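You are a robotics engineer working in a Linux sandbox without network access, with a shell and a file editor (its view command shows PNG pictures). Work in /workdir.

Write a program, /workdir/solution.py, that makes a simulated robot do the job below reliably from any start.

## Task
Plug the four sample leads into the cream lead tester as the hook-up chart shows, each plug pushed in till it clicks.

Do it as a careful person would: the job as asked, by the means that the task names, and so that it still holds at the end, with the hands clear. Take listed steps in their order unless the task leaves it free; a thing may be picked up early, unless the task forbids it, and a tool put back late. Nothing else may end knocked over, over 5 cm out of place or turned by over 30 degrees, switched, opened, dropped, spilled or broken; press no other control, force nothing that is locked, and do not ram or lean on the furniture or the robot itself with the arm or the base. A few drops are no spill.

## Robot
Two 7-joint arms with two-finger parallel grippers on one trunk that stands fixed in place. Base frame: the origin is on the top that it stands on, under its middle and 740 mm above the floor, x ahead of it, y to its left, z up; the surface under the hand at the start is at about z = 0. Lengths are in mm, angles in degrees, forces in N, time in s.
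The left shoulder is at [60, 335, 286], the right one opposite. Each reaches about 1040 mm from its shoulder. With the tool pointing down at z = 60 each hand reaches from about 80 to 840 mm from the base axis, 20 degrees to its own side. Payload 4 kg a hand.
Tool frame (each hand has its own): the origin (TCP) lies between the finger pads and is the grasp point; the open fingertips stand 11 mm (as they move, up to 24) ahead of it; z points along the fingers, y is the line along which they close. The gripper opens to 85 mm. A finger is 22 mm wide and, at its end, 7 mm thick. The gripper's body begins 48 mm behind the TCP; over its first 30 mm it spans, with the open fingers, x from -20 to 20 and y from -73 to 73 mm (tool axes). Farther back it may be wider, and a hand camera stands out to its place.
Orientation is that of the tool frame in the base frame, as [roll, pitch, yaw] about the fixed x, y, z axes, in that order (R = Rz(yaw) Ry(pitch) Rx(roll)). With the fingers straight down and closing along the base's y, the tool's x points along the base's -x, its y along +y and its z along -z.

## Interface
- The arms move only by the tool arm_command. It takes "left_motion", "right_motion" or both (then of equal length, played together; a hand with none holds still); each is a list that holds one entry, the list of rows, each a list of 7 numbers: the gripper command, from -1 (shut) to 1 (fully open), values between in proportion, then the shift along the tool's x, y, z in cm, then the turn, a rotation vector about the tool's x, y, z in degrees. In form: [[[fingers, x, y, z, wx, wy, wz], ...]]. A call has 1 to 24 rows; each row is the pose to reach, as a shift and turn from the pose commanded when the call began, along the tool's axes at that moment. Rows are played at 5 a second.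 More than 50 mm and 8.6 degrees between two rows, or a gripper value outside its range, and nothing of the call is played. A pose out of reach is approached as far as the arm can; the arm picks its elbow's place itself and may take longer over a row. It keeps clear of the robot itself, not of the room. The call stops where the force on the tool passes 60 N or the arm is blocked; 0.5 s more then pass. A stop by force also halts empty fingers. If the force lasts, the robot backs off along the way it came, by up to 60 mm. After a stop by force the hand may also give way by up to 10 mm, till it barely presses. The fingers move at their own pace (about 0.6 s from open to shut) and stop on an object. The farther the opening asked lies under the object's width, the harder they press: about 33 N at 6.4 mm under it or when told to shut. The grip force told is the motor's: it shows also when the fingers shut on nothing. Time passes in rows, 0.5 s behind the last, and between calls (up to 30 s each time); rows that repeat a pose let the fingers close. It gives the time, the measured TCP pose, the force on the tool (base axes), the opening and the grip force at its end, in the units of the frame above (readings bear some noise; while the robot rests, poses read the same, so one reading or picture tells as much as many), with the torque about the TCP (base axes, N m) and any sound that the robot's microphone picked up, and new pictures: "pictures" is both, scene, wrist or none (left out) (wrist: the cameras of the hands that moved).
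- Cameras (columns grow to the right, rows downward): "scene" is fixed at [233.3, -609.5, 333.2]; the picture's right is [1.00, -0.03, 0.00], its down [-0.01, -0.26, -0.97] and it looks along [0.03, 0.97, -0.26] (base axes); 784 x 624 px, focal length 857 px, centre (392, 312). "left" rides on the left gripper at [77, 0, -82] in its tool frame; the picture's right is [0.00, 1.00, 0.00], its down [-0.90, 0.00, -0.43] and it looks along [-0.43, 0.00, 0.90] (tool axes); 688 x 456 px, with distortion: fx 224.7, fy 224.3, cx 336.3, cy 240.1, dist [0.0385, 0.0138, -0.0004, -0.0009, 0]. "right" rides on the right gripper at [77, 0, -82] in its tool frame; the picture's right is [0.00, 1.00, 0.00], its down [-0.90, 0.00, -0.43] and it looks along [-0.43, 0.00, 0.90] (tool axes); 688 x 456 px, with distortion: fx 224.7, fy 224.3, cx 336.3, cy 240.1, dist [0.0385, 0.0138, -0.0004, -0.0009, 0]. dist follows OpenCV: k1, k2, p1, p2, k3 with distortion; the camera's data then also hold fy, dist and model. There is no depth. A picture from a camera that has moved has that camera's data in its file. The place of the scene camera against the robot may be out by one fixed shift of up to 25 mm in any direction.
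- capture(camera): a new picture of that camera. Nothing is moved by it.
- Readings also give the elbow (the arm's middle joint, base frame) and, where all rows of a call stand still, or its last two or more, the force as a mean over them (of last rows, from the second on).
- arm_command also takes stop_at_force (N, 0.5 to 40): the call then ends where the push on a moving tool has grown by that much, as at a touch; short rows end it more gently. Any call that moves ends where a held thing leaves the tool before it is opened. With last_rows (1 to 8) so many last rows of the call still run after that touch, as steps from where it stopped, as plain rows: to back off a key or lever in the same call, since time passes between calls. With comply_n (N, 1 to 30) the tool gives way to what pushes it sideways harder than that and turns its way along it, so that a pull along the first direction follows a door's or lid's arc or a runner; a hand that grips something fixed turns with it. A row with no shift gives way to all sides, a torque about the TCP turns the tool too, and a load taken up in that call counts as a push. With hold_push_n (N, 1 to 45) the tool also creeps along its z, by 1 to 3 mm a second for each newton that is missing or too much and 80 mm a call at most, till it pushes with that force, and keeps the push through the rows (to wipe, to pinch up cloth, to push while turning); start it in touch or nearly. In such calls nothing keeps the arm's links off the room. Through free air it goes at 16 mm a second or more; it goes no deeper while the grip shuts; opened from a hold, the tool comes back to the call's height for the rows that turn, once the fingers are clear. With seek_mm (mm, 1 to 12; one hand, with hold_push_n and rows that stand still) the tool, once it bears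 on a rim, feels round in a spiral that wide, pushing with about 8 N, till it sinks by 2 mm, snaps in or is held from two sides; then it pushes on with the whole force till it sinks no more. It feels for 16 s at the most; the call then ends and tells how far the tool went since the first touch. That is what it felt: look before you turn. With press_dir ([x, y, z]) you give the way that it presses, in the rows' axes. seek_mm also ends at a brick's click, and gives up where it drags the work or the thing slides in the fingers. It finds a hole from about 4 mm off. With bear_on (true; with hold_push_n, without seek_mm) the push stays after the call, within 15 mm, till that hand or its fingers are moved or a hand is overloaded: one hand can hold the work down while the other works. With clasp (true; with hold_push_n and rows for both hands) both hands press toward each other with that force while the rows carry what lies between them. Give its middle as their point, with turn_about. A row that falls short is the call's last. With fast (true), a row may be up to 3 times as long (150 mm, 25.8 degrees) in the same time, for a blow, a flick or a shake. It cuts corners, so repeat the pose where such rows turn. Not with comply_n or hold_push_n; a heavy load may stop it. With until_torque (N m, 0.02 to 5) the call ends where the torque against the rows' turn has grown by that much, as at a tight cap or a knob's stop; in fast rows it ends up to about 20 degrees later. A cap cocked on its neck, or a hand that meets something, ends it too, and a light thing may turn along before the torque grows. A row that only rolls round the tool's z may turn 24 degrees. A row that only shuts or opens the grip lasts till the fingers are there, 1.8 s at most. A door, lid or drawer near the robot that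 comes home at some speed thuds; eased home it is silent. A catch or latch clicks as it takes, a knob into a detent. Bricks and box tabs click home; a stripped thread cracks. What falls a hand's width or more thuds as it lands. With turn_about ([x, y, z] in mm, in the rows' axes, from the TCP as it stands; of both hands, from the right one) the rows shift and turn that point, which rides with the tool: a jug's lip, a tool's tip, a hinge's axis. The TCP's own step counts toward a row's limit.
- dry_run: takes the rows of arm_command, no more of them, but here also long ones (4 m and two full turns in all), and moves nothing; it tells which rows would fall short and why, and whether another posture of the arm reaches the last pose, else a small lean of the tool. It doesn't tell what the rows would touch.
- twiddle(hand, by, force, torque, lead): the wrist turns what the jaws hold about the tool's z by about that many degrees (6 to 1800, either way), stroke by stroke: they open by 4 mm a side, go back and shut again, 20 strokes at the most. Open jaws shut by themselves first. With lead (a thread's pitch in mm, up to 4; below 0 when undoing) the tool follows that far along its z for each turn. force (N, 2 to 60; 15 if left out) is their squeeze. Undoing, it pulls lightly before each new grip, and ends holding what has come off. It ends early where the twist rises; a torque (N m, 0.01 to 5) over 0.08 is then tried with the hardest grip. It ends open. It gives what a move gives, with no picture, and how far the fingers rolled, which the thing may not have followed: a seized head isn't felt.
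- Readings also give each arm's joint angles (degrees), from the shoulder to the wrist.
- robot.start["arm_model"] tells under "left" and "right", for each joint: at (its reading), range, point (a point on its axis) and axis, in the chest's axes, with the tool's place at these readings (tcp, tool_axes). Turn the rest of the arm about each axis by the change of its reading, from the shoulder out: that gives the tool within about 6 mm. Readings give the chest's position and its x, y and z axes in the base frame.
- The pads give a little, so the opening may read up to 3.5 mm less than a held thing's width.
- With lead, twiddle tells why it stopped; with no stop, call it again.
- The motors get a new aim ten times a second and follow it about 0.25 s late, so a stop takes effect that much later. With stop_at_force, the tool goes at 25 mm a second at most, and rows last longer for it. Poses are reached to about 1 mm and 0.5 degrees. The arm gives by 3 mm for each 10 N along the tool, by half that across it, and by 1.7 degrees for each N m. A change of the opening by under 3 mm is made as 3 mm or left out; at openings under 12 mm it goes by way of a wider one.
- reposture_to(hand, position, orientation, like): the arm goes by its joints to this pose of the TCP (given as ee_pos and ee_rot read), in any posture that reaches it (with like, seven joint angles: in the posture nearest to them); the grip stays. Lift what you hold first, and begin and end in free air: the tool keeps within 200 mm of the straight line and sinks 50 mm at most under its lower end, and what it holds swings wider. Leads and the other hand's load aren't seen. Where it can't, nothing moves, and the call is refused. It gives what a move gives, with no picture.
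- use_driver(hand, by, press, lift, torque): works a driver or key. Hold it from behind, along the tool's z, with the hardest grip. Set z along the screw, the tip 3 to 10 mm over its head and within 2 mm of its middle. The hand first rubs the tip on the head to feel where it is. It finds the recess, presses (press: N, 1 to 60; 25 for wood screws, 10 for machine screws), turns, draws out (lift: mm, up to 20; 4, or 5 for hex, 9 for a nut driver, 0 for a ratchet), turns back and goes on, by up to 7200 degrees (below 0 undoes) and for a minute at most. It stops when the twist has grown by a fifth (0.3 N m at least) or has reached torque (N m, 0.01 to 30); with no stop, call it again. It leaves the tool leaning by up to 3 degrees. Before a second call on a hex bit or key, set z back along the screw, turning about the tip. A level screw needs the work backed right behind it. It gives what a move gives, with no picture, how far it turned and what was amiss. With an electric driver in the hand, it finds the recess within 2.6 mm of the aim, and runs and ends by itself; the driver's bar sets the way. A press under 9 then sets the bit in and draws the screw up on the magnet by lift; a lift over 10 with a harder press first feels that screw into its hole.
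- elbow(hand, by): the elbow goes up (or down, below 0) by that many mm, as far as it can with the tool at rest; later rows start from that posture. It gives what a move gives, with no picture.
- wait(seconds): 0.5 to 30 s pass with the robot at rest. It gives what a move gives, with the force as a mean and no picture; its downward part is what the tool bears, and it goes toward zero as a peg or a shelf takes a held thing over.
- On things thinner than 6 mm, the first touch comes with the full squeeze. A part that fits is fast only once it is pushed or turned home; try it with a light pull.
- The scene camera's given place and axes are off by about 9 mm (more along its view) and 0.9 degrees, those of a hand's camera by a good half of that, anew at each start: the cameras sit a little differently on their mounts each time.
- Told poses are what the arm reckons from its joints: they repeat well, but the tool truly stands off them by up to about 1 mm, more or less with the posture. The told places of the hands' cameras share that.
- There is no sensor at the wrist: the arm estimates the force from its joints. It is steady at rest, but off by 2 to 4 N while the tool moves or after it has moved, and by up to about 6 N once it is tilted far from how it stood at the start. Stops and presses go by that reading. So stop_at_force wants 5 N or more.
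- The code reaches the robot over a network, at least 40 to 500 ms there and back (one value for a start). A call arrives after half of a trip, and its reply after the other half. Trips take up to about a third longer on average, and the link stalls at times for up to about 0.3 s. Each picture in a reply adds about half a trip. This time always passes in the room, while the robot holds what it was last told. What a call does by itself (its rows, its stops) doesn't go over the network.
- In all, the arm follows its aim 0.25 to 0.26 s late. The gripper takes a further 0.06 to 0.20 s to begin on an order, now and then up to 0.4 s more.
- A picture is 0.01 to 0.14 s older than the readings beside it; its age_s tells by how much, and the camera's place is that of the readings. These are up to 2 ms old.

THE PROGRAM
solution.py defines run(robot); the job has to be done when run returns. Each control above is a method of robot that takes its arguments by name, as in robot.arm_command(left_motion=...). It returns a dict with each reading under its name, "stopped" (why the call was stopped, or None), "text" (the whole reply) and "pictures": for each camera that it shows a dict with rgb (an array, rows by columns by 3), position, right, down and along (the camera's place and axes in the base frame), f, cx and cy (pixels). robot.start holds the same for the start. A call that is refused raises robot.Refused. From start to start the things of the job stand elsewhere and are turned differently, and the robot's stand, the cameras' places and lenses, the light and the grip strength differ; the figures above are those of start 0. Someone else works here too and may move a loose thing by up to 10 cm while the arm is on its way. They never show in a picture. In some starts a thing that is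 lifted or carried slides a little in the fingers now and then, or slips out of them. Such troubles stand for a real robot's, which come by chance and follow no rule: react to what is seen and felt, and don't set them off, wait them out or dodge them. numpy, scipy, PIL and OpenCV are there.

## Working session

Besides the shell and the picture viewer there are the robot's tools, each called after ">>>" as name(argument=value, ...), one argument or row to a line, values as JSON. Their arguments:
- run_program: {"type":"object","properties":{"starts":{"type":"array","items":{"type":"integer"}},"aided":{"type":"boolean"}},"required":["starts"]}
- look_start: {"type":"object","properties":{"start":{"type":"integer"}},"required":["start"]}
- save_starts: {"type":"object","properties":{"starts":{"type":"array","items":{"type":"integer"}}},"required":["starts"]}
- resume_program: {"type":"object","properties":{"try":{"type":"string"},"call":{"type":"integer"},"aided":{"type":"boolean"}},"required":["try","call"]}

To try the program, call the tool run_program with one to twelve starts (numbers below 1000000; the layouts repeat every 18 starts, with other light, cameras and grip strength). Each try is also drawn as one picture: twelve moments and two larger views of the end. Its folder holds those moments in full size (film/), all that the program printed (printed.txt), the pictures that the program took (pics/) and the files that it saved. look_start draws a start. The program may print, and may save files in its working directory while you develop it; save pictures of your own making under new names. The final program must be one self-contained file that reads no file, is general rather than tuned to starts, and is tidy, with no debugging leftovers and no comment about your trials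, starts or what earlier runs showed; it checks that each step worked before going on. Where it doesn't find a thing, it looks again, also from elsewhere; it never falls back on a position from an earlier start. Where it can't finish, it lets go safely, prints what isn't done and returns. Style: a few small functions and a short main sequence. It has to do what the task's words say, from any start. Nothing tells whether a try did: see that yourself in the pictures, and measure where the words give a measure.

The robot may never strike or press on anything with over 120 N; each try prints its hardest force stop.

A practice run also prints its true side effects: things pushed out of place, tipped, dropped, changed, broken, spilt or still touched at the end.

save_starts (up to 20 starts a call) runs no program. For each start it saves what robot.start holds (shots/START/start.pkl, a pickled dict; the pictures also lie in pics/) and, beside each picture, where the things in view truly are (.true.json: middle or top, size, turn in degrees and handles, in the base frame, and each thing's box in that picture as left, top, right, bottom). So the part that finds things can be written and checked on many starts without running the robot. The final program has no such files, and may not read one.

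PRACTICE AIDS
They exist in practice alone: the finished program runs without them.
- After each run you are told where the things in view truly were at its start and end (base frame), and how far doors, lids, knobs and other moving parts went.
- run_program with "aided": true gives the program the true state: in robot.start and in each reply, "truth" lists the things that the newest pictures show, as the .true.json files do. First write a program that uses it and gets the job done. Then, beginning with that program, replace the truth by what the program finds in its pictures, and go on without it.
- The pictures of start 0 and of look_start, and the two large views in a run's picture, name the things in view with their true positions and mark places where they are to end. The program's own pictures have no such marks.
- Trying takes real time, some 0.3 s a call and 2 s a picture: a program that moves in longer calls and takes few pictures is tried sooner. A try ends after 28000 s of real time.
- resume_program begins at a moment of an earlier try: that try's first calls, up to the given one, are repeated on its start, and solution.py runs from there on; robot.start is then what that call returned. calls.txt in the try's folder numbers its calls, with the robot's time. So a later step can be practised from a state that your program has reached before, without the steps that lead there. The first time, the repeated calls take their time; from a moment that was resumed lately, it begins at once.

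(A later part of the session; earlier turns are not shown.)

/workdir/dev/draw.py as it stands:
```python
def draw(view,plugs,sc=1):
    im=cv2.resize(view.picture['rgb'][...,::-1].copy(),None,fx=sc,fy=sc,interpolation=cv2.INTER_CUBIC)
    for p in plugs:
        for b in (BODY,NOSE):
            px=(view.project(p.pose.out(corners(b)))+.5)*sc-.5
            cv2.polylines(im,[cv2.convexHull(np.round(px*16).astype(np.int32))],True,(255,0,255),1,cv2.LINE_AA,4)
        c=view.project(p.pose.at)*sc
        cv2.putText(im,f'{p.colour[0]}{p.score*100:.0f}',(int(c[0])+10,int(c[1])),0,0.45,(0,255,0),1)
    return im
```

```bash
cd /workdir && cat src/30_plugs.py src/40_hand.py
```

```text
# ---------------------------------------------------------------- the plugs

@dataclass
class Plug:
    pose: Pose
    colour: str
    score: float


def box_edges(box):
    """Points on a box's edges, with the edge's direction and the normals of its two faces."""
    edges = []
    for axis in range(3):
        b, c = (axis + 1) % 3, (axis + 2) % 3
        for i, j in itertools.product((0, 1), repeat=2):
            for along in np.arange(box[0, axis] + 1.5, box[1, axis] - 1.4, 1.5):
                point = np.zeros(3)
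                point[[axis, b, c]] = along, box[i, b], box[j, c]
                edges.append([point, np.eye(3)[axis], np.eye(3)[b] * (2 * i - 1), np.eye(3)[c] * (2 * j - 1)])
    return np.array(edges)


GLOW = 0.6  # by so many pixels a white thing looks larger than it is
PLUG_EDGES = np.concatenate([box_edges(BODY), box_edges(NOSE)])


def read_pixels(image, pixels):
    return cv2.remap(image, pixels.astype(np.float32), None, cv2.INTER_LINEAR)


def outline_matches(view, pose, reach):
    """Points of the plug's outline, their outward normals and the pixels of the white edge nearby."""
    points, along, first, second = np.moveaxis(PLUG_EDGES, 1, 0)
    sight = pose.into(view.pose.at) - points
    rim = (sight * first).sum(1) * (sight * second).sum(1) < 0
    points, along, outward = points[rim], along[rim], (first + second)[rim]
    pixels = view.project(pose.out(points))
    normals = (view.project(pose.out(points + along)) - pixels)[:, ::-1] * [1, -1]
    normals /= np.linalg.norm(normals, axis=1, keepdims=True) + 1e-9
    normals *= np.sign(((view.project(pose.out(points + outward)) - pixels) * normals).sum(1, keepdims=True))
    offsets = np.arange(-reach - 2, reach + 2.1, 0.5)
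    lines = pixels[:, None] + normals[:, None] * offsets[:, None]
    white, bench = read_pixels(view.shades["white"], lines), read_pixels(view.shades["bench"], lines)
    step = np.minimum(white[:, :-8], white[:, 2:-6] + 0.3) * bench[:, 8:]
    step *= (white[:, 4:-4] >= 0.5) & (white[:, 5:-3] < 0.5)
    best = (step * (1 - 0.3 * np.abs(offsets[4:-4]) / reach)).argmax(1)
    index = np.arange(len(best))
    inner, outer = white[index, best + 4], white[index, best + 5]
    offset = offsets[best + 4] + 0.5 * (inner - 0.5) / np.maximum(inner - outer, 1e-3)
    hidden = read_pixels(view.silhouette(pose, (BODY, NOSE, BOOT)), (pixels + 1.8 * normals)[None])[0]
    good = (step[index, best] > 0.35) & (hidden == 0)
    return points[good], normals[good], (pixels + normals * offset[:, None])[good]


def fit_plug(views, guess, leeway, reaches=(5, 3, 2)):
    """The pose on the bench whose outline fits the pictures; leeway is how far its six values may stray."""
    step = np.zeros(6)
    for reach in reaches:
        matches = [outline_matches(view, guess.nudged(step), reach) for view in views]

        def misses(values):
            pose = guess.nudged(values)
            errors = np.concatenate([((view.project(pose.out(points)) - pixels) * normals).sum(1) + GLOW
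                                     for view, (points, normals, pixels) in zip(views, matches)])
            lowest = pose.out(corners(BODY))[:, 2].min()
            return np.r_[errors / (1 + (errors / 0.6) ** 2) ** 0.25, values / leeway, lowest * (0.4 + 2 * (lowest < 0))]

        step = least_squares(misses, step, max_nfev=8).x
    return guess.nudged(step)


def plug_score(view, pose):
    """Near 1 where a plug in this pose is white all over and has the bench round it."""
    x, y = view.project(pose.at).astype(int)
    if not (10 < x < view.rgb.shape[1] - 10 and 10 < y < view.rgb.shape[0] - 10):
        return 0.0
    window = np.s_[max(y - 60, 0):y + 60, max(x - 60, 0):x + 60]
    plug = view.silhouette(pose, (BODY, NOSE))[window]
    tail = view.silhouette(pose, (BOOT + [[0, -1, -1], [0, 1, 1]],))[window]
    wider = view.silhouette(pose, [box + [[-3.5] * 3, [3.5] * 3] for box in (BODY, NOSE)])[window]
    inside = cv2.erode(plug, None) > tail
    ring = wider > (cv2.dilate(plug, None) | tail)
    white, bench = view.shades["white"][window], view.shades["bench"][window]
    if inside.sum() < 12 or not ring.any():
        return 0.0
    cables = np.clip(1 - white - bench, 0, 1)[inside].mean()
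    return (white[inside].mean() + 0.8 * min(cables, 0.3) - white[ring].mean()
            - 1.5 * max(0.6 - bench[ring].mean(), 0))


def boot_colour(views, pose):
    """The colour of the lead right behind the plug, and the share of that stretch that shows it."""
    points = pose.out(grid([0, 0, 0], [1, 0, 0], [0, 1, 0], np.arange(-21.0, -13.0), np.array([-1.0, 0.0, 1.0])))
    shares = {colour: np.mean([view.sample(view.shades[colour], points).mean() for view in views])
              for colour in COLOURS}
    return max(shares.items(), key=lambda item: item[1])


def plug_guesses(view, tester, covered):
    """Poses on the bench where the picture has something shaped like a plug with its lead."""
    step = 1.5
    xs, ys = np.arange(-380, 130, step), np.arange(-480, 480, step)
    points = grid(tester.at + 7 * UP, tester.axes[:, 1], tester.axes[:, 0], ys, xs)
    white = view.sample(view.shades["white"] * (1 - covered), points)
    lead = view.sample(1 - view.shades["bench"], points)
    offsets = grid([0, 0, 0], [0, 1, 0], [1, 0, 0], np.arange(-22, 23) * step, np.arange(-22, 23) * step)
    yaws, scores = np.arange(-180, 180, 12.0), []
    for yaw in yaws:
        x, y, _ = np.moveaxis(offsets @ turn("z", yaw), -1, 0)
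        plug = (abs(x) < 10) & (abs(y) < 7) | (x > 0) & (x < 18) & (abs(y) < 5)
        ring = (x > -19) & (x < 26) & (abs(y) < 16) & ((abs(y) > 12) | (x > 22) | (x < -15) & (abs(y) > 7))
        tail = (x > -30) & (x < -13) & (abs(y) < 2)
        scores.append(cv2.filter2D(white, -1, plug / plug.sum() - ring / ring.sum())
                      + 0.3 * cv2.filter2D(lead, -1, tail / tail.sum()))
    best, which = np.max(scores, 0), np.argmax(scores, 0)
    peaks = np.argwhere((best > 0.65) & (best >= cv2.dilate(best, np.ones((11, 11), np.uint8))))
    peaks = sorted(map(tuple, peaks), key=lambda peak: -best[peak])[:16]
    return [flat_pose(*points[peak][:2], tester.yaw + yaws[which[peak]], 6.0) for peak in peaks]


def settle_plug(views, guess, leeway):
    """The best fit near a guess, either way round, flat or on its narrow side."""
    fits = []
    for step, doubt in (([0, 0, 0, 0, 0, 0], 0.0), ([7, 0, 0, 0, 0, 180], 0.0), ([0, 0, 1.5, 90, 0, 0], 0.04)):
        pose = fit_plug(views, guess.nudged(np.array(step, float)), leeway)
        colour, share = boot_colour(views, pose)
        score = np.mean([plug_score(view, pose) for view in views]) - max(0.6 - share, 0) - doubt
        fits.append(Plug(pose, colour, score))
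    return max(fits, key=lambda plug: plug.score)


def measure_plug(views, guess):
    """A plug's pose from close views: flat on the bench, unless it is clearly raised or tilted."""
    flat = flat_pose(*guess.at[:2], guess.yaw, 6.0)
    plug = settle_plug(views, flat, np.array([9, 9, 4, 30, 10, 20]))
    yaw, pitch, roll = plug.pose.angles
    if plug.pose.at[2] < 8 and abs(pitch) < 6 and abs(roll) < 14:
        plug.pose = fit_plug(views, flat_pose(*plug.pose.at[:2], yaw, 6.0), np.array([3, 3, 0.01, 0.01, 0.01, 5]), (2,))
    return plug


def loose_plugs(view, tester, seated):
    """The plugs that lie about in a picture."""
    depth, width, height = TESTER_SIZE
    slices = [np.array([[0, y, 0], [depth, y + width / 6, height]]) for y in np.arange(-3, 3) * width / 6]
    slices += [BODY + [-10, SOCKET_Y[name], SOCKET_Z] for name in seated]
    covered = cv2.dilate(view.silhouette(tester, slices), None)
    covered[int(view.centre[1] + 0.17 * view.focal[1]):] = 1  # the fingers' part of the picture
    return [settle_plug([view], guess, np.array([9, 9, 0.5, 2, 2, 20])) for guess in plug_guesses(view, tester, covered)]


def distinct(found):
    """The likely ones among plugs found in several pictures, each once, surest first."""
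    plugs = []
    for plug in sorted(found, key=lambda plug: -plug.score):
        if plug.score > 0.55 and all(np.linalg.norm(plug.pose.at - other.pose.at) > 13 for other in plugs):
            plugs.append(plug)
    return plugs


# ---------------------------------------------------------------- the hands

FINGERS_DOWN = np.diag([-1.0, 1.0, -1.0])
SHOULDER = np.array([60.0, 335.0])  # the left one
WORKING_POSTURE = [50, 20, -10, 90, 5, 70, 120]  # joint angles, the same for either arm
PARKED_POSTURE = [0, 5, 40, 90, 0, 88, 130]
TRAVEL_Z = 120.0  # the fingertips clear the tester from this height on


def place_at(point, yaw, lean=0.0, roll=0.0):
    """A place of the tool: x, y, z, yaw, forward lean and roll; with all angles 0 it points straight down."""
    return np.array([*point, yaw, lean, roll], float)


def upright(place):
    """The frame at the TCP with x ahead (away from the camera) and z back along the fingers."""
    return Pose(np.array(place[:3], float), turn("ZYX", place[3], -place[4], place[5]))


def tool_pose(place):
    return Pose(np.array(place[:3], float), upright(place).axes @ FINGERS_DOWN)


def moved(place, shift):
    return place + [*shift, 0, 0, 0]


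def at_height(place, z):
    return moved(place, UP * (z - place[2]))


class Hand:
    """One arm with its gripper and camera: place is where the tool was told to be, actual where it is."""

    def __init__(self, robot, side):
        self.robot, self.side = robot, side
        self.outward = 1 if side == "left" else -1
        self.mount, self.opening, self.place = np.zeros(6), 85.0, np.zeros(6)
        self.note(robot.start)
        self.place = self.actual

    def note(self, reply):
        read = lambda name: np.array(reply[f"{self.side}_{name}"], float)
        yaw, pitch, roll = Pose(read("ee_pos"), turn("xyz", *read("ee_rot")) @ FINGERS_DOWN).angles
        self.actual = place_at(read("ee_pos"), self.place[3] + wrap(yaw - self.place[3]), -pitch, roll)
        self.force, self.width = read("contact_force"), float(read("width"))
        return reply

    def play(self, places, **options):
        """One arm_command through the given places."""
        start, rows = tool_pose(self.place), []
        for pose in map(tool_pose, places):
            spin = Rotation.from_matrix(start.axes.T @ pose.axes).as_rotvec(degrees=True)
            rows.append([self.opening / 42.5 - 1, *(start.into(pose.at) / 10).tolist(), *spin.tolist()])
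        self.place = places[-1]
        reply = self.note(self.robot.arm_command(**{f"{self.side}_motion": [rows]}, **options))
        if reply["stopped"] or "out of reach" in reply["text"]:
            self.place = self.actual
        return reply

    def go(self, *targets, stride=35.0, slack=6.0, picture=False, **options):
        """Move by straight lines, and make sure of arriving to within slack."""
        places, last = [], self.place
        for target in targets:
            count = max(np.linalg.norm(target[:3] - last[:3]) / stride, np.abs(target[3:] - last[3:]).sum() / 8, 1)
            places += list(np.linspace(last, target, int(np.ceil(count)) + 1)[1:])
            last = target
        places += [last] * (1 + picture)
        while places:
            batch, places = places[:20], places[20:]
            reply = self.play(batch, pictures="wrist" if picture and not places else "none", **options)
            if reply["stopped"] or (np.abs(self.actual - batch[-1]) * [1, 1, 1, 2, 2, 2]).max() > slack:
                raise Trouble(f"the {self.side} hand did not get to its place ({reply['stopped'] or 'out of reach'})")
            if places:
                places = list(np.linspace(self.place, batch[-1], 5)[1:]) * (self.place is not batch[-1]) + places
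        return View(reply["pictures"][self.side], self.mount) if picture else None

    def grip(self, opening):
        self.opening = opening
        self.play([self.place] * 3)

    def look_from(self, place, opening=85.0):
        """Travel above everything on the bench to a place and take a picture there."""
        self.opening = opening
        rise = [at_height(self.place, TRAVEL_Z)] * int(self.place[2] < TRAVEL_Z)
        return self.go(*rise, place, slack=60, picture=True)

    def strain(self, place):
        """How near the arm is to a limit with its fingers down at this place; from 1 on it is there."""
        reach = place[:2] - SHOULDER * [1, self.outward]
        roll = self.outward * (place[3] - heading(reach))
        return max((330 - np.linalg.norm(reach)) / 85, (35 - roll) / 50, (roll - 290) / 50)

    def take_posture(self, out, yaw, like):
        """Go by the joints to a place high above the bench, on the hand's own side."""
        self.place = place_at([335, self.outward * out, 400], self.outward * yaw)
        angles = Rotation.from_matrix(tool_pose(self.place).axes).as_euler("xyz", degrees=True)
        self.note(self.robot.reposture_to(hand=self.side, position=self.place[:3].tolist(),
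                                          orientation=angles.tolist(), like=like))

    def park(self):
        out = max(self.outward * self.place[1], 250)
        self.go(at_height(self.place, max(self.place[2], 150)),
                place_at([335, self.outward * out, 400], self.outward * 40), stride=48, slack=60)
        self.take_posture(540, 90, PARKED_POSTURE)

    def come_in(self):
        self.take_posture(250, 40, WORKING_POSTURE)
```

```bash
cd /workdir && cat src/45_plan.py src/50_steps.py
```

```text
# ---------------------------------------------------------------- planning

GRASP = np.array([-5.0, 0.0, 19.7])  # the TCP in the frame of a plug that it holds
TIP = 24.4  # how far the fingertips stand ahead of the TCP when they hold a plug
CARRY_Z = 90.0  # at this height a held plug passes over seated ones and their leads


def cover_cost(point, sockets):
    """How much a lead that hangs between two sockets is in the way of a plug at this point."""
    ys = [SOCKET_Y[name] for name in sockets]
    tip = -30 - np.sqrt(max(140 ** 2 - (ys[0] - ys[1]) ** 2 / 4, 40 ** 2))
    loop = np.float32([[0, ys[0]], [-55, ys[0]], [tip, np.mean(ys)], [-55, ys[1]], [0, ys[1]]])
    inside = cv2.pointPolygonTest(loop, point[:2].tolist(), True)
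    return float(ramp(abs(inside), 45, 10)) + 0.3 * (inside > 0)


def next_colour(chart, points):
    """The lead to begin with, so that finished leads hang least over plugs that still wait."""
    def cost(order):
        return sum(cover_cost(point, chart[early])
                   for early, late in itertools.combinations(order, 2) for point in points[late])
    return min(itertools.permutations(points), key=cost)[0]


def first_move_cost(point, partner, name):
    """A lead's first move should spread its two ends: else the partner is twisted over or dragged off."""
    spread = (SOCKET_Y[name] - partner[1]) * np.sign(point[1] - partner[1])
    distance = np.hypot(SOCKET_Y[name] - partner[1], partner[0] + 10)
    crossing = (point[1] > partner[1]) != name.isdigit()
    return max(130 - spread, 0) + max(distance - 200, 0) + 40 * crossing


def next_move(job, plugs):
    """The plug to take next and its socket."""
    free = {colour: [name for name in names if name not in job.seated] for colour, names in job.chart.items()}
    loose = {colour: [plug for plug in plugs if plug.colour == colour][:len(free[colour])] for colour in COLOURS}
    ready = [colour for colour in COLOURS if loose[colour]]
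    if not ready:
        raise Trouble("no loose plug is in view")
    ready = [colour for colour in ready if job.failures[colour] <= min(job.failures[other] for other in ready) + 1]
    points = {colour: [job.tester.into(plug.pose.at) for plug in loose[colour]] for colour in ready}
    begun = [colour for colour in ready if len(free[colour]) == 1]
    colour = begun[0] if begun else next_colour(job.chart, points)
    moves = [(first_move_cost(points[colour][index], points[colour][index - 1], name), index, name)
             for index in range(len(points[colour])) for name in free[colour]]
    _, index, name = min(moves)
    return loose[colour][index], name


def gripper_gap(place, tester):
    """How far the gripper, a little open, stays from the tester."""
    back = np.arange(-TIP, 90, 6)
    half_width = np.interp(back, [-TIP, 10, 40, 54, 80], [21, 25, 49, 58, 68])
    half_depth = np.interp(back, [10, 20, 55, 70], [11, 20, 20, 38])
    ring = np.array([[x, y] for x in (-1, 0, 1) for y in np.linspace(-1, 1, 9)])
    points = np.stack([np.outer(half_depth, ring[:, 0]), np.outer(half_width, ring[:, 1]),
                       np.outer(back, np.ones(len(ring)))], -1)
    half = np.array(TESTER_SIZE) / 2
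    return (np.abs(tester.into(upright(place).out(points)) - half * [1, 0, 1]) - half).max(-1).min()


class Clutter:
    """Where, round a plug, the pictures leave room for something else: on the bench, or hanging above it."""

    def __init__(self, views, plug):
        self.steps, heights = np.arange(-80, 81, 2.0), np.array([3.0, 8.0, *np.arange(15, 52, 3)])
        self.frame = flat_pose(*plug.pose.at[:2], plug.pose.yaw)
        layer = grid(self.frame.at, self.frame.axes[:, 1], self.frame.axes[:, 0], self.steps, self.steps)
        taken = np.ones((len(heights), *layer.shape[:2]), bool)
        for view in views:
            body, tail = (cv2.dilate(view.silhouette(plug.pose, boxes), None, iterations=2)
                          for boxes in ((BODY, NOSE), (BOOT - [[45, 0, 2], [0, 0, 0]],)))
            other = sum(view.shades[colour] for colour in COLOURS[:3] if colour != plug.colour)
            own = tail * cv2.dilate(view.shades[plug.colour], None, iterations=2)
            empty = np.where(body, 1 - other, view.shades["bare"] + own)
            taken &= [view.sample(empty, layer + z * UP) < 0.5 for z in heights]
        self.low, self.high = taken[:2].any(0), taken[2:].any(0)

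    def area(self, layer, place, xs, ys):
        """The square millimetres taken within the given spans of x and of |y| round a place of the tool."""
        x, y, _ = self.frame.into(upright(place).out([0, 0, -TIP]))
        rows = (self.steps - x >= xs[0]) & (self.steps - x <= xs[1])
        columns = (abs(self.steps - y) >= ys[0]) & (abs(self.steps - y) <= ys[1])
        return 4.0 * layer[np.ix_(rows, columns)].sum()


def grasp_places(plug, tester):
    """Places where the fingers could shut on a plug, with their opening and a cost for being off the best."""
    yaw, pitch, roll = plug.pose.angles
    roll = wrap(2 * roll) / 2
    roll = np.clip(roll if abs(roll) < 62 else roll - 90 * np.sign(roll), -22, 22)
    for tilt, back, (aside, opening) in itertools.product((0, -12, 12, -24, 24), (0, -3, 3),
                                                          ((0, 27), (-2, 27), (2, 27), (0, 22))):
        place = place_at(plug.pose.at, yaw, -pitch, np.clip(roll + tilt, -25, 25))
        frame = upright(place)
        tips = frame.out(GRASP + corners([[back - 11, -opening / 2 - 7, -TIP], [back + 11, opening / 2 + 7, 0]]))
        place[:3] = frame.out(GRASP + [back, aside, max(1.3 - tips[:, 2].min(), 0) / frame.axes[2, 2]])
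        if gripper_gap(place, tester) > 3:
            yield 3 * (abs(tilt) + abs(back) + abs(aside)) + 2 * (27 - opening), opening, place


def plan_grasp(views, plug, tester):
    """The opening and the way to a plug: down where nothing hangs, then in from there, pushing leads aside."""
    clutter = Clutter(views, plug)
    skim = plug.pose.out(corners(BODY))[:, 2].max() + 2 + TIP
    ways = []
    for cost, opening, place in sorted(grasp_places(plug, tester), key=lambda grasp: grasp[0])[:16]:
        fingers = opening / 2 - 2, opening / 2 + 9
        cost += 0.3 * clutter.area(clutter.low, place, (-12, 12), fingers)
        for x, y in itertools.product((0, -12, -24, -36, -48, 14, 28, 42), (0, -12, 12, -24, 24, -36, 36, -48, 48)):
            down = moved(place, clutter.frame.axes @ [x, 0, 0])
            entry = at_height(moved(down, clutter.frame.axes @ [0, y, 0]), max(skim, place[2]))
            ways.append((cost + 0.5 * abs(x) + 0.7 * abs(y) + 2 * clutter.area(clutter.low, down, (-13, 13), (0, fingers[1]))
                         + 2 * clutter.area(clutter.high, entry, (-15, 27), (0, fingers[1] + 2)),
                         opening, [entry, at_height(down, entry[2]), down, place]))
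    for _, opening, way in sorted(ways, key=lambda way: way[0]):
        if min(gripper_gap(place, tester) for place in way) > 3:
            return opening, way
    raise Trouble(f"the {plug.colour} plug lies too near the tester")


def carry_path(job, start, end, colour):
    """From a grasp to a socket: back from the tester, then across, low as long as no seated lead is near."""
    tester = job.tester
    behind = lambda place: moved(place, tester.axes[:, 0] * min(-70 - tester.into(place[:3])[0], 0))
    seated_ys = [SOCKET_Y[name] for name in job.seated]
    path, z = [], CARRY_Z if colour in job.seated.values() else start[2]
    for place in [*np.linspace(start, behind(start), 4), *np.linspace(behind(start), behind(end), 12)[1:]]:
        if seated_ys and min(seated_ys) - 65 < tester.into(place[:3])[1] < max(seated_ys) + 65:
            z = CARRY_Z
        path.append(at_height(place, max(z, place[2])))
    return path + [at_height(end, path[-1][2]), end]


# ---------------------------------------------------------------- the steps of the job

class Job:
    """The hands, and what is known of the tester and the chart."""

    def __init__(self, robot):
        self.hands = [Hand(robot, side) for side in ("left", "right")]
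        self.worker = self.tester = self.labels = self.chart = None
        self.seated, self.failures = {}, Counter()

    def in_front(self, x, y, z, yaw=0.0, lean=0.0, roll=0.0):
        """A place given in the tester's frame."""
        return place_at(self.tester.out([x, y, z]), self.tester.yaw + yaw, lean, roll)

    def call_in(self, hand):
        if hand is not self.worker:
            if self.worker:
                self.worker.park()
            self.worker = hand
            hand.come_in()


def search_tester(job):
    """A rough pose of the tester, from high above."""
    for x, y in ((310, 0), (260, 150), (260, -150), (380, 0)):
        rough = find_tester(job.worker.look_from(place_at([x, y, 280], 0, 25)))
        if rough:
            return rough
    raise Trouble("the tester is not in view")


def calibrate(job):
    """Find the tester, and the true place of the working hand's camera, from several views of the sockets."""
    hand, away = job.worker, job.worker.outward
    job.tester = search_tester(job)
    places = [(-25, 0, 135, 0, 25), (-25, -away * 20, 125, away * 35, 20), (-70, -away * 50, 125, away * 75, 0),
              (-25, -away * 90, 125, 0, 0), (-25, away * 40, 125, 0, 0), (0, 0, 160, 0, 12)]
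    views = [hand.look_from(job.in_front(*place)) for place in places]
    job.tester, hand.mount = fit_tester(views, job.tester, socket_frames(), calibrate=True)
    job.labels = top_labels(View(views[-1].picture, hand.mount), job.tester)


def look_at_chart(job):
    for y, yaw, lean in ((0, 0, 60), (0, 15, 66), (0, -15, 66), (80, 0, 55), (-80, 0, 55)):
        try:
            return read_chart(job.worker.look_from(job.in_front(0, y, 250, yaw, lean)), job.tester, job.labels)
        except Trouble as trouble:
            print(trouble)
    raise Trouble("the chart could not be read")


def prepare(job):
    """Bring both arms into their postures, calibrate both cameras and read the chart."""
    for hand in sorted(job.hands, key=lambda hand: -hand.outward * hand.place[1]):
        hand.park()
    for hand in job.hands:
        job.call_in(hand)
        calibrate(job)
    job.chart = look_at_chart(job)


def follow_tester(job, views):
    """Bring the tester's pose up to date, searching anew if it has been moved far."""
    try:
        job.tester, _ = fit_tester(views, job.tester, job.labels)
    except Trouble:
        job.tester = search_tester(job)
        job.tester, _ = fit_tester([job.worker.look_from(job.in_front(0, 0, 160, 0, 12))], job.tester, job.labels)


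def survey(job):
    """The loose plugs, surest first; while some are missing, look from further places."""
    hand = job.worker
    views = [hand.look_from(job.in_front(-45, y * hand.outward, 190)) for y in (110, -110)]
    follow_tester(job, views)
    found = [plug for view in views for plug in loose_plugs(view, job.tester, job.seated)]
    for x, y, yaw in ((0, -240, -15), (0, 240, 15), (-10, 0, 0), (-110, 0, 0)):
        counts = Counter([plug.colour for plug in distinct(found) if plug.score > 0.8] + list(job.seated.values()))
        if min(counts[colour] for colour in COLOURS) >= 2:
            break
        found += loose_plugs(hand.look_from(job.in_front(x, y, 190, yaw)), job.tester, job.seated)
    return distinct(found)


def inspect(job, plug):
    """A close look at a plug from either side and from right above."""
    flat, views = flat_pose(*plug.pose.at[:2], plug.pose.yaw), []
    for x, y in ((60, -50), (60, 50), (-5, 0)):
        point = job.tester.into(flat.out([x, y, TRAVEL_Z]))
        point[0] = min(point[0], max(35, job.tester.into(flat.at)[0]))
        views.append(job.worker.look_from(place_at(job.tester.out(point), flat.yaw), 50))
    seen = measure_plug(views, plug.pose)
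    if seen.colour != plug.colour or seen.score < 0.5:
        raise Trouble(f"the {plug.colour} plug is not where it was seen")
    return seen, views


def pick(job, plug, views):
    """Take the plug and lift it a little; returns its pose in the hand's upright frame."""
    hand = job.worker
    hand.opening, way = plan_grasp(views, plug, job.tester)
    hand.go(at_height(way[0], TRAVEL_Z), at_height(way[0], 100))
    hand.go(*way, stride=8, slack=3, stop_at_force=10)
    hand.grip(0)
    if not 13.5 < hand.width < 16.5:
        raise Trouble(f"the fingers shut to {hand.width} mm on the {plug.colour} plug")
    x, _, z = upright(hand.actual).into(plug.pose.at)
    hand.go(*[moved(place, 2 * UP) for place in way[::-1]], stride=8, stop_at_force=8)
    return Pose(np.array([x, 0, z]), np.eye(3))


def facing(job, held, name, gap):
    """The tool's place that has the held plug's nose straight before a socket, gap short of the face."""
    centre = job.tester.out([-gap - NOSE[1, 0], SOCKET_Y[name], SOCKET_Z])
    place = place_at(centre, job.tester.yaw, held.angles[1])
    return moved(place, -upright(place).axes @ held.at)


@contextmanager
def tester_held(job, name):
    """The other hand presses its fingertips on the tester's top, beside the working hand."""
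    helper, = [hand for hand in job.hands if hand is not job.worker]
    out = helper.outward
    touch = job.in_front(65, out * min(out * SOCKET_Y[name] + 90, 150), TESTER_SIZE[2] + 7, roll=-35 * out)
    touch[:3] = upright(touch).out([0, 0, 27])
    clear = moved(touch, [0, out * 150, 110])
    helper.opening = 0
    try:
        helper.go(at_height(moved(clear, [0, out * 60, 0]), 330), clear, stride=48, slack=30)
        helper.go(moved(touch, [0, out * 12, 25]), touch, stride=25)
        helper.play([touch] * 5, hold_push_n=40, bear_on=True, press_dir=(-UP @ tool_pose(touch).axes).tolist())
        if helper.force[2] < 25:
            raise Trouble("the helping hand does not bear on the tester")
        yield
    finally:
        helper.play([moved(helper.place, [0, out * rise / 5, rise]) for rise in (12, 24, 40, 40)])
        helper.place = helper.actual
        helper.go(clear, stride=48, slack=30)
        helper.park()


def aim(job, view, name):
    """Correct the tester's pose by the socket's frame, which shows between the fingers."""
    pixel = spot_marks(view, job.tester, socket_frames(), 0).get(name)
    if pixel is None:
        raise Trouble(f"socket {name} does not show in front of the plug")
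    shift = least_squares(lambda xy: view.project(socket_point(job.tester, name) + [*xy, 0]) - pixel, [0, 0]).x
    job.tester = Pose(job.tester.at + [*shift, 0], job.tester.axes)


def push(job, held, name):
    """Push the plug straight in, in small steps that give way sideways; True if it clicks."""
    hand, axes = job.worker, job.tester.axes
    start = facing(job, held, name, 3)
    hand.go(start, stride=10)
    rest, clicked, force = hand.force, False, np.zeros(3)
    for _ in range(16):
        target = moved(hand.place, axes @ [4.5, *(0.2 * force[1:])])
        target[3:] += 0.7 * (start - hand.actual)[3:]
        reply = hand.play([(hand.place + target) / 2, target, target, target])
        force, depth = (hand.force - rest) @ axes, (hand.actual - start)[:3] @ axes[:, 0] - 3
        clicked = "snap" in reply["text"]
        if clicked or reply["stopped"] or force[0] < (-50 if depth > 1.5 else -14) or depth > 12:
            break
    hand.play([(hand.place + hand.actual) / 2, hand.actual, hand.actual])
    return clicked


def plug_in(job, plug, name):
    job.call_in(min(job.hands, key=lambda hand: max(hand.strain(place_at(plug.pose.at, plug.pose.yaw)), 0.5)
                    - 0.1 * (hand is job.worker) - 0.001 * hand.outward * SOCKET_Y[name]))
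    hand = job.worker
    plug, views = inspect(job, plug)
    held = pick(job, plug, views)
    path = carry_path(job, hand.place, facing(job, held, name, 17), plug.colour)
    hand.go(*path, stride=8, stop_at_force=8)
    with tester_held(job, name):
        view = hand.go(hand.place, picture=True)
        aim(job, view, name)
        if not push(job, held, name):
            hand.go(path[-1], stride=6)
            raise Trouble(f"the {plug.colour} plug did not click into socket {name}")
    job.seated[name] = plug.colour
    hand.grip(24)
    hand.go(moved(hand.place, -3 * job.tester.axes[:, 0]))
    hand.go(at_height(hand.place, TRAVEL_Z), stride=20, picture=True)


def let_go(hand):
    hand.grip(27)
    hand.go(at_height(hand.place, max(hand.place[2], TRAVEL_Z)), stride=20, slack=30)


def run(robot):
    job = Job(robot)
    prepare(job)
    while len(job.seated) < 8 and job.failures.total() < 6:
        colour = None
        try:
            plug, name = next_move(job, survey(job))
            colour = plug.colour
            plug_in(job, plug, name)
        except Trouble as trouble:
            print(trouble)
            job.failures[colour] += 1
            let_go(job.worker)
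    survey(job)
    job.worker.park()
    print("seated", job.seated)
```

```bash
cd /workdir && cat dev/wrap.py dev/off.py dev/m.py dev/t8.py; ls runs
```

```text
# ---- development logging (not part of the final program)
import pickle,time,builtins,traceback
np.set_printoptions(precision=1,suppress=True,linewidth=220)
LOG=open('log.txt','w'); REC=[]; SPY=None
def log(*a): builtins.print(*a,file=LOG,flush=True)
def print(*a):
    log('PRINT',*a); builtins.print(*a)
class Spy:
    def __init__(s,r): s.r=r; s.start=r.start; s.Refused=r.Refused; s.truth=None; s.n=0; s.last=r.start; s.pics=[]
    def __getattr__(s,k):
        f=getattr(s.r,k)
        def g(**kw):
            out=f(**kw); s.n+=1; s.last=out
            if out.get('pictures') and 'truth' in out: s.truth=out['truth']['things'] if isinstance(out['truth'],dict) else out['truth']
            for side,p in (out.get('pictures') or {}).items(): s.pics.append(0); p['tag']=f'p{len(s.pics)}'; p['truth']=[x for x in s.truth or [] if 'lead' in x['name']]
            extra=[l for l in out['text'].split('\n') if not l.startswith(('left_','right_','chest','clock','right joints','left joints'))]
            if extra or out['stopped']: log('      #',s.n,k,out['clock'],out['stopped'],str(extra)[:260])
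            return out
        return g
def tplug(at):
    P=[x for x in SPY.truth or [] if 'plug' in x['name']]
    return min(P,key=lambda x:np.linalg.norm(at-np.array(x['centre']))) if P else None
def tstr(at):
    t=tplug(at)
    return f"TRUE {t['name'][:3]} {t['centre']} yaw {wrap(t['yaw']+90)} tilt {t['tilt']} {t.get('foot_top_z')}" if t else ''
def slim(v):
    p={k:x for k,x in v.picture.items() if k!='rgb'}; p['mount']=v.mount; return p
def hook(name,after):
    if name not in globals(): return
    f=globals()[name]
    def g(*a,**k):
        t0=time.process_time(); r=f(*a,**k)
        try: after(r,*a,**k)
        except Exception: log(traceback.format_exc())
        return r
    globals()[name]=g
def P3(p): return (p.at,p.axes)
hook('calibrate',lambda r,job: log('calib',SPY.n,job.worker.side,job.tester.out([45,0,0]),round(job.tester.yaw,1),job.worker.mount,[x['centre'] for x in SPY.truth or [] if 'tester' in x['name']]))
hook('look_at_chart',lambda r,job: log('chart',SPY.n,r))
hook('loose_plugs',lambda r,view,tester,seated: REC.append(('loose',slim(view),P3(tester),dict(seated))))
hook('survey',lambda r,job: log('SURVEY',SPY.n,SPY.last['clock'],job.tester.at[:2],round(job.tester.yaw,1),' '.join(f"{p.colour[0]}({job.tester.into(p.pose.at)[0]:.0f},{job.tester.into(p.pose.at)[1]:.0f},{p.pose.yaw:.0f}|{p.score*100:.0f})" for p in r)))
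hook('next_move',lambda r,job,plugs: log(' move',r[0].colour,job.tester.into(r[0].pose.at)[:2],'->',r[1]))
def _m(r,views,guess):
    REC.append(('measure',[slim(v) for v in views],P3(guess)))
    log('  inspect',views[0].picture['tag'],r.colour,round(float(r.score),2),r.pose.out([-1,0,0]),r.pose.angles,tstr(r.pose.at))
hook('measure_plug',_m)
def _g(r,views,plug,tester):
    REC.append(('grasp',[slim(v) for v in views],P3(plug.pose),plug.colour,P3(tester)))
    w=r[1]; log('  grasp',plug.pose.into(w[-1][:3]),w[-1][3:],r[0],'entry',(w[0]-w[-1])[:3]@turn('z',w[0][3]))
hook('plan_grasp',_g)
def _p(r,job,*a): job.dev_held=r; log('  held',SPY.n,r.at if isinstance(r,Pose) else r,job.worker.width,SPY.last[job.worker.side+'_joint angles'])
hook('pick',_p)
def _a(job,view,name):
    h=job.worker; U=upright(h.actual); t=tplug(U.out(-GRASP)); old=job.tester
    REC.append(('aim',slim(view),h.actual.copy(),P3(job.dev_held),P3(job.tester),name,h.width))
    if t: log('  in hand',view.picture['tag'],'true',U.into(np.array(t['centre']))+[1,0,0],'tilt',t['tilt'],t.get('foot_top_z'),'yaw',round(wrap(t['yaw']+90-h.actual[3])),'believed',job.dev_held.at,h.width,'force',h.force)
    _aim(job,view,name); log('  aim',old.into(job.tester.at)[:2])
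_aim=aim; aim=_a
_push=push
def push(job,held,name):
    h=job.worker; play=h.play; steps=[]
    def p(*a,**k):
        r=play(*a,**k); U=upright(h.actual)
        steps.append((job.tester.into(U.out(held.out([18.5,0,0])))-[0,SOCKET_Y[name],SOCKET_Z],h.force@job.tester.axes)); return r
    h.play=p
    try: r=_push(job,held,name)
    finally: del h.play
    other=[x for x in job.hands if x is not h][0]
    log('  push',name,r,SPY.n,' '.join(f"{n[0]:.1f}/{-(f[0]-steps[0][1][0]):.0f}" for n,f in steps[1:]),'| yz',steps[-2][0][1:],'F',steps[-2][1][1:],'helper',SPY.last[other.side+'_contact_force'])
    return r
def _pi(r,job,plug,name):
    t=tplug(socket_point(job.tester,name)); T=[x for x in SPY.truth or [] if 'tester' in x['name']]
    if t: log('  seated',job.tester.into(np.array(t['centre']))-[0,SOCKET_Y[name],SOCKET_Z],t['name'][:3],[x['centre'] for x in T])
hook('plug_in',_pi)
_run=run
def run(robot):
    global SPY
    SPY=Spy(robot)
    try: _run(SPY)
    finally: pickle.dump(REC,open('rec.pkl','wb'))
import pickle,glob,time,json,sys
exec(''.join(open(f).read() for f in sorted(glob.glob('/workdir/src/[1-9]*.py'))+['/workdir/dev/draw.py']))
np.set_printoptions(precision=1,suppress=True,linewidth=170)
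def pic(path):
    d=json.load(open(path+'.json')); d['rgb']=cv2.imread(path+'.png')[...,::-1].copy(); return d
def eul(p): return Rotation.from_matrix(p.axes).as_euler('ZYX',degrees=True)
_idx={}
def load_view(run,p,mount=None):
    if run not in _idx:
        _idx[run]=[(f[:-5],json.load(open(f))) for f in sorted(glob.glob(f'{run}/pics/*.json')) if 'true' not in f]
        _idx[run]=[(f,d) for f,d in _idx[run] if 'position' in d]
    c=[f for f,d in _idx[run] if np.allclose(d['position'],p['position'],atol=1e-6) and np.allclose(d['right'],p['right'],atol=1e-9) and d.get('age_s')==p.get('age_s')]
    q=dict(p); q['rgb']=cv2.imread(c[0]+'.png')[...,::-1].copy(); q['file']=c[0]
    return View(q,p['mount'] if mount is None else mount)
def recs(run,kind): return [r[1:] for r in pickle.load(open(run+'/rec.pkl','rb')) if r[0]==kind]
import sys,cv2,numpy as np
out,cols,sc=sys.argv[1],int(sys.argv[2]),float(sys.argv[3])
ims=[]
for f in sys.argv[4:]:
    crop=None
    if ':' in f: f,c=f.split(':'); crop=list(map(int,c.split(',')))
    im=cv2.imread(f)
    if crop: im=im[crop[1]:crop[3],crop[0]:crop[2]]
    im=cv2.resize(im,None,fx=sc,fy=sc,interpolation=cv2.INTER_CUBIC if sc>1 else cv2.INTER_AREA)
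    cv2.putText(im,f.split('/')[-1][:-4],(3,14),0,0.5,(0,0,255),1); ims.append(im)
h=max(i.shape[0] for i in ims);w=max(i.shape[1] for i in ims)
ims=[cv2.copyMakeBorder(i,0,h-i.shape[0],0,w-i.shape[1],0) for i in ims]
while len(ims)%cols: ims.append(np.zeros_like(ims[0]))
cv2.imwrite(out,np.vstack([np.hstack(ims[r:r+cols]) for r in range(0,len(ims),cols)]))
exec(open('/workdir/dev/off.py').read())
ims=[]
for run in sys.argv[1:]:
  run,_,sel=run.partition(':')
  for i,(vs,pp,col,te) in enumerate(recs(run,'grasp')):
    if sel and str(i) not in sel.split(','): continue
    V=[load_view(run,p) for p in vs]; plug=Plug(Pose(*pp),col,1); te=Pose(*te)
    t0=time.time(); C=Clutter(V,plug)
    try: op,way=plan_grasp(V,plug,te)
    except Trouble as e: print(e); way=[]
    st=np.arange(80,-80.1,-.5); im=V[-1].sample(V[-1].rgb,grid(C.frame.at+10*UP,C.frame.axes[:,1],C.frame.axes[:,0],st,st))[...,::-1].astype(np.uint8).copy()
    m=np.zeros_like(im); m[...,1]=cv2.resize(C.low[::-1,::-1].astype(np.uint8)*200,im.shape[:2],interpolation=0); m[...,2]=cv2.resize(C.high[::-1,::-1].astype(np.uint8)*255,im.shape[:2],interpolation=0)
    for p,c in zip(way[::3],((255,255,0),(255,0,255))):
        x,y,_=C.frame.into(upright(p).out([0,0,-TIP]))
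        for s in(-1,1):
            for t in(im,m): cv2.rectangle(t,(int(160-2*(y+s*op/2)),int(160-2*(x-11))),(int(160-2*(y+s*(op/2+7))),int(160-2*(x+11))),c,1)
    cv2.putText(im,f'{run[-8:]} {i}',(3,14),0,0.5,(0,0,255),1)
    ims.append(np.vstack([im,m])); print(i,col,round(time.time()-t0,1),end='; ')
n=5
while len(ims)%n: ims.append(ims[0]*0)
cv2.imwrite('v/a.png',np.vstack([np.hstack(ims[r:r+n]) for r in range(0,len(ims),n)]))
002_start0
003_start0
004_start0
004_start13
004_start2
005_start0
006_start0
007_start0
008_start0
009_start0
009_start1
010_start1
010_start2
010_start3
010_start4
```

```bash
cd /workdir && ls runs/010_start1 runs/010_start1/pics runs/010_start2/pics | head -80; cat runs/010_start1/log.txt | cut -c1-200 | head -20; cat runs/010_start2/log.txt | cut -c1-200 | head
```

```text
runs/010_start1:
calls.txt
film
film.png
log.txt
pics
printed.txt
rec.pkl
solution.py

runs/010_start1/pics:
000_left.json
000_left.png
000_right.json
000_right.png
000_scene.json
000_scene.png
008_left.json
008_left.png
010_left.json
010_left.png
011_left.json
011_left.png
012_left.json
012_left.png
014_left.json
014_left.png
015_left.json
015_left.png
016_left.json
016_left.png
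022_right.json
022_right.png
023_right.json
023_right.png
025_right.json
025_right.png
026_right.json
026_right.png
027_right.json
027_right.png
029_right.json
029_right.png
030_right.json
030_right.png

runs/010_start2/pics:
000_left.json
000_left.png
000_right.json
000_right.png
000_scene.json
000_scene.png
008_left.json
008_left.png
010_left.json
010_left.png
011_left.json
011_left.png
013_left.json
013_left.png
014_left.json
014_left.png
016_left.json
016_left.png
017_left.json
017_left.png
calib 12 left [442.3 -23.1   0. ] -0.8 [-0.9 -4.6  4.3  0.4 -0.3 -0.1] [[443.0, -24.0, 40.0]]
```

```bash
cd /workdir && python3 dev/m.py v/a.png 3 0.7 runs/010_start1/pics/02[2-9]_right.png runs/010_start1/pics/030_right.png runs/010_start2/pics/0{08,10,11,13,14,16,17}_left.png
```

```text
(no output)
```

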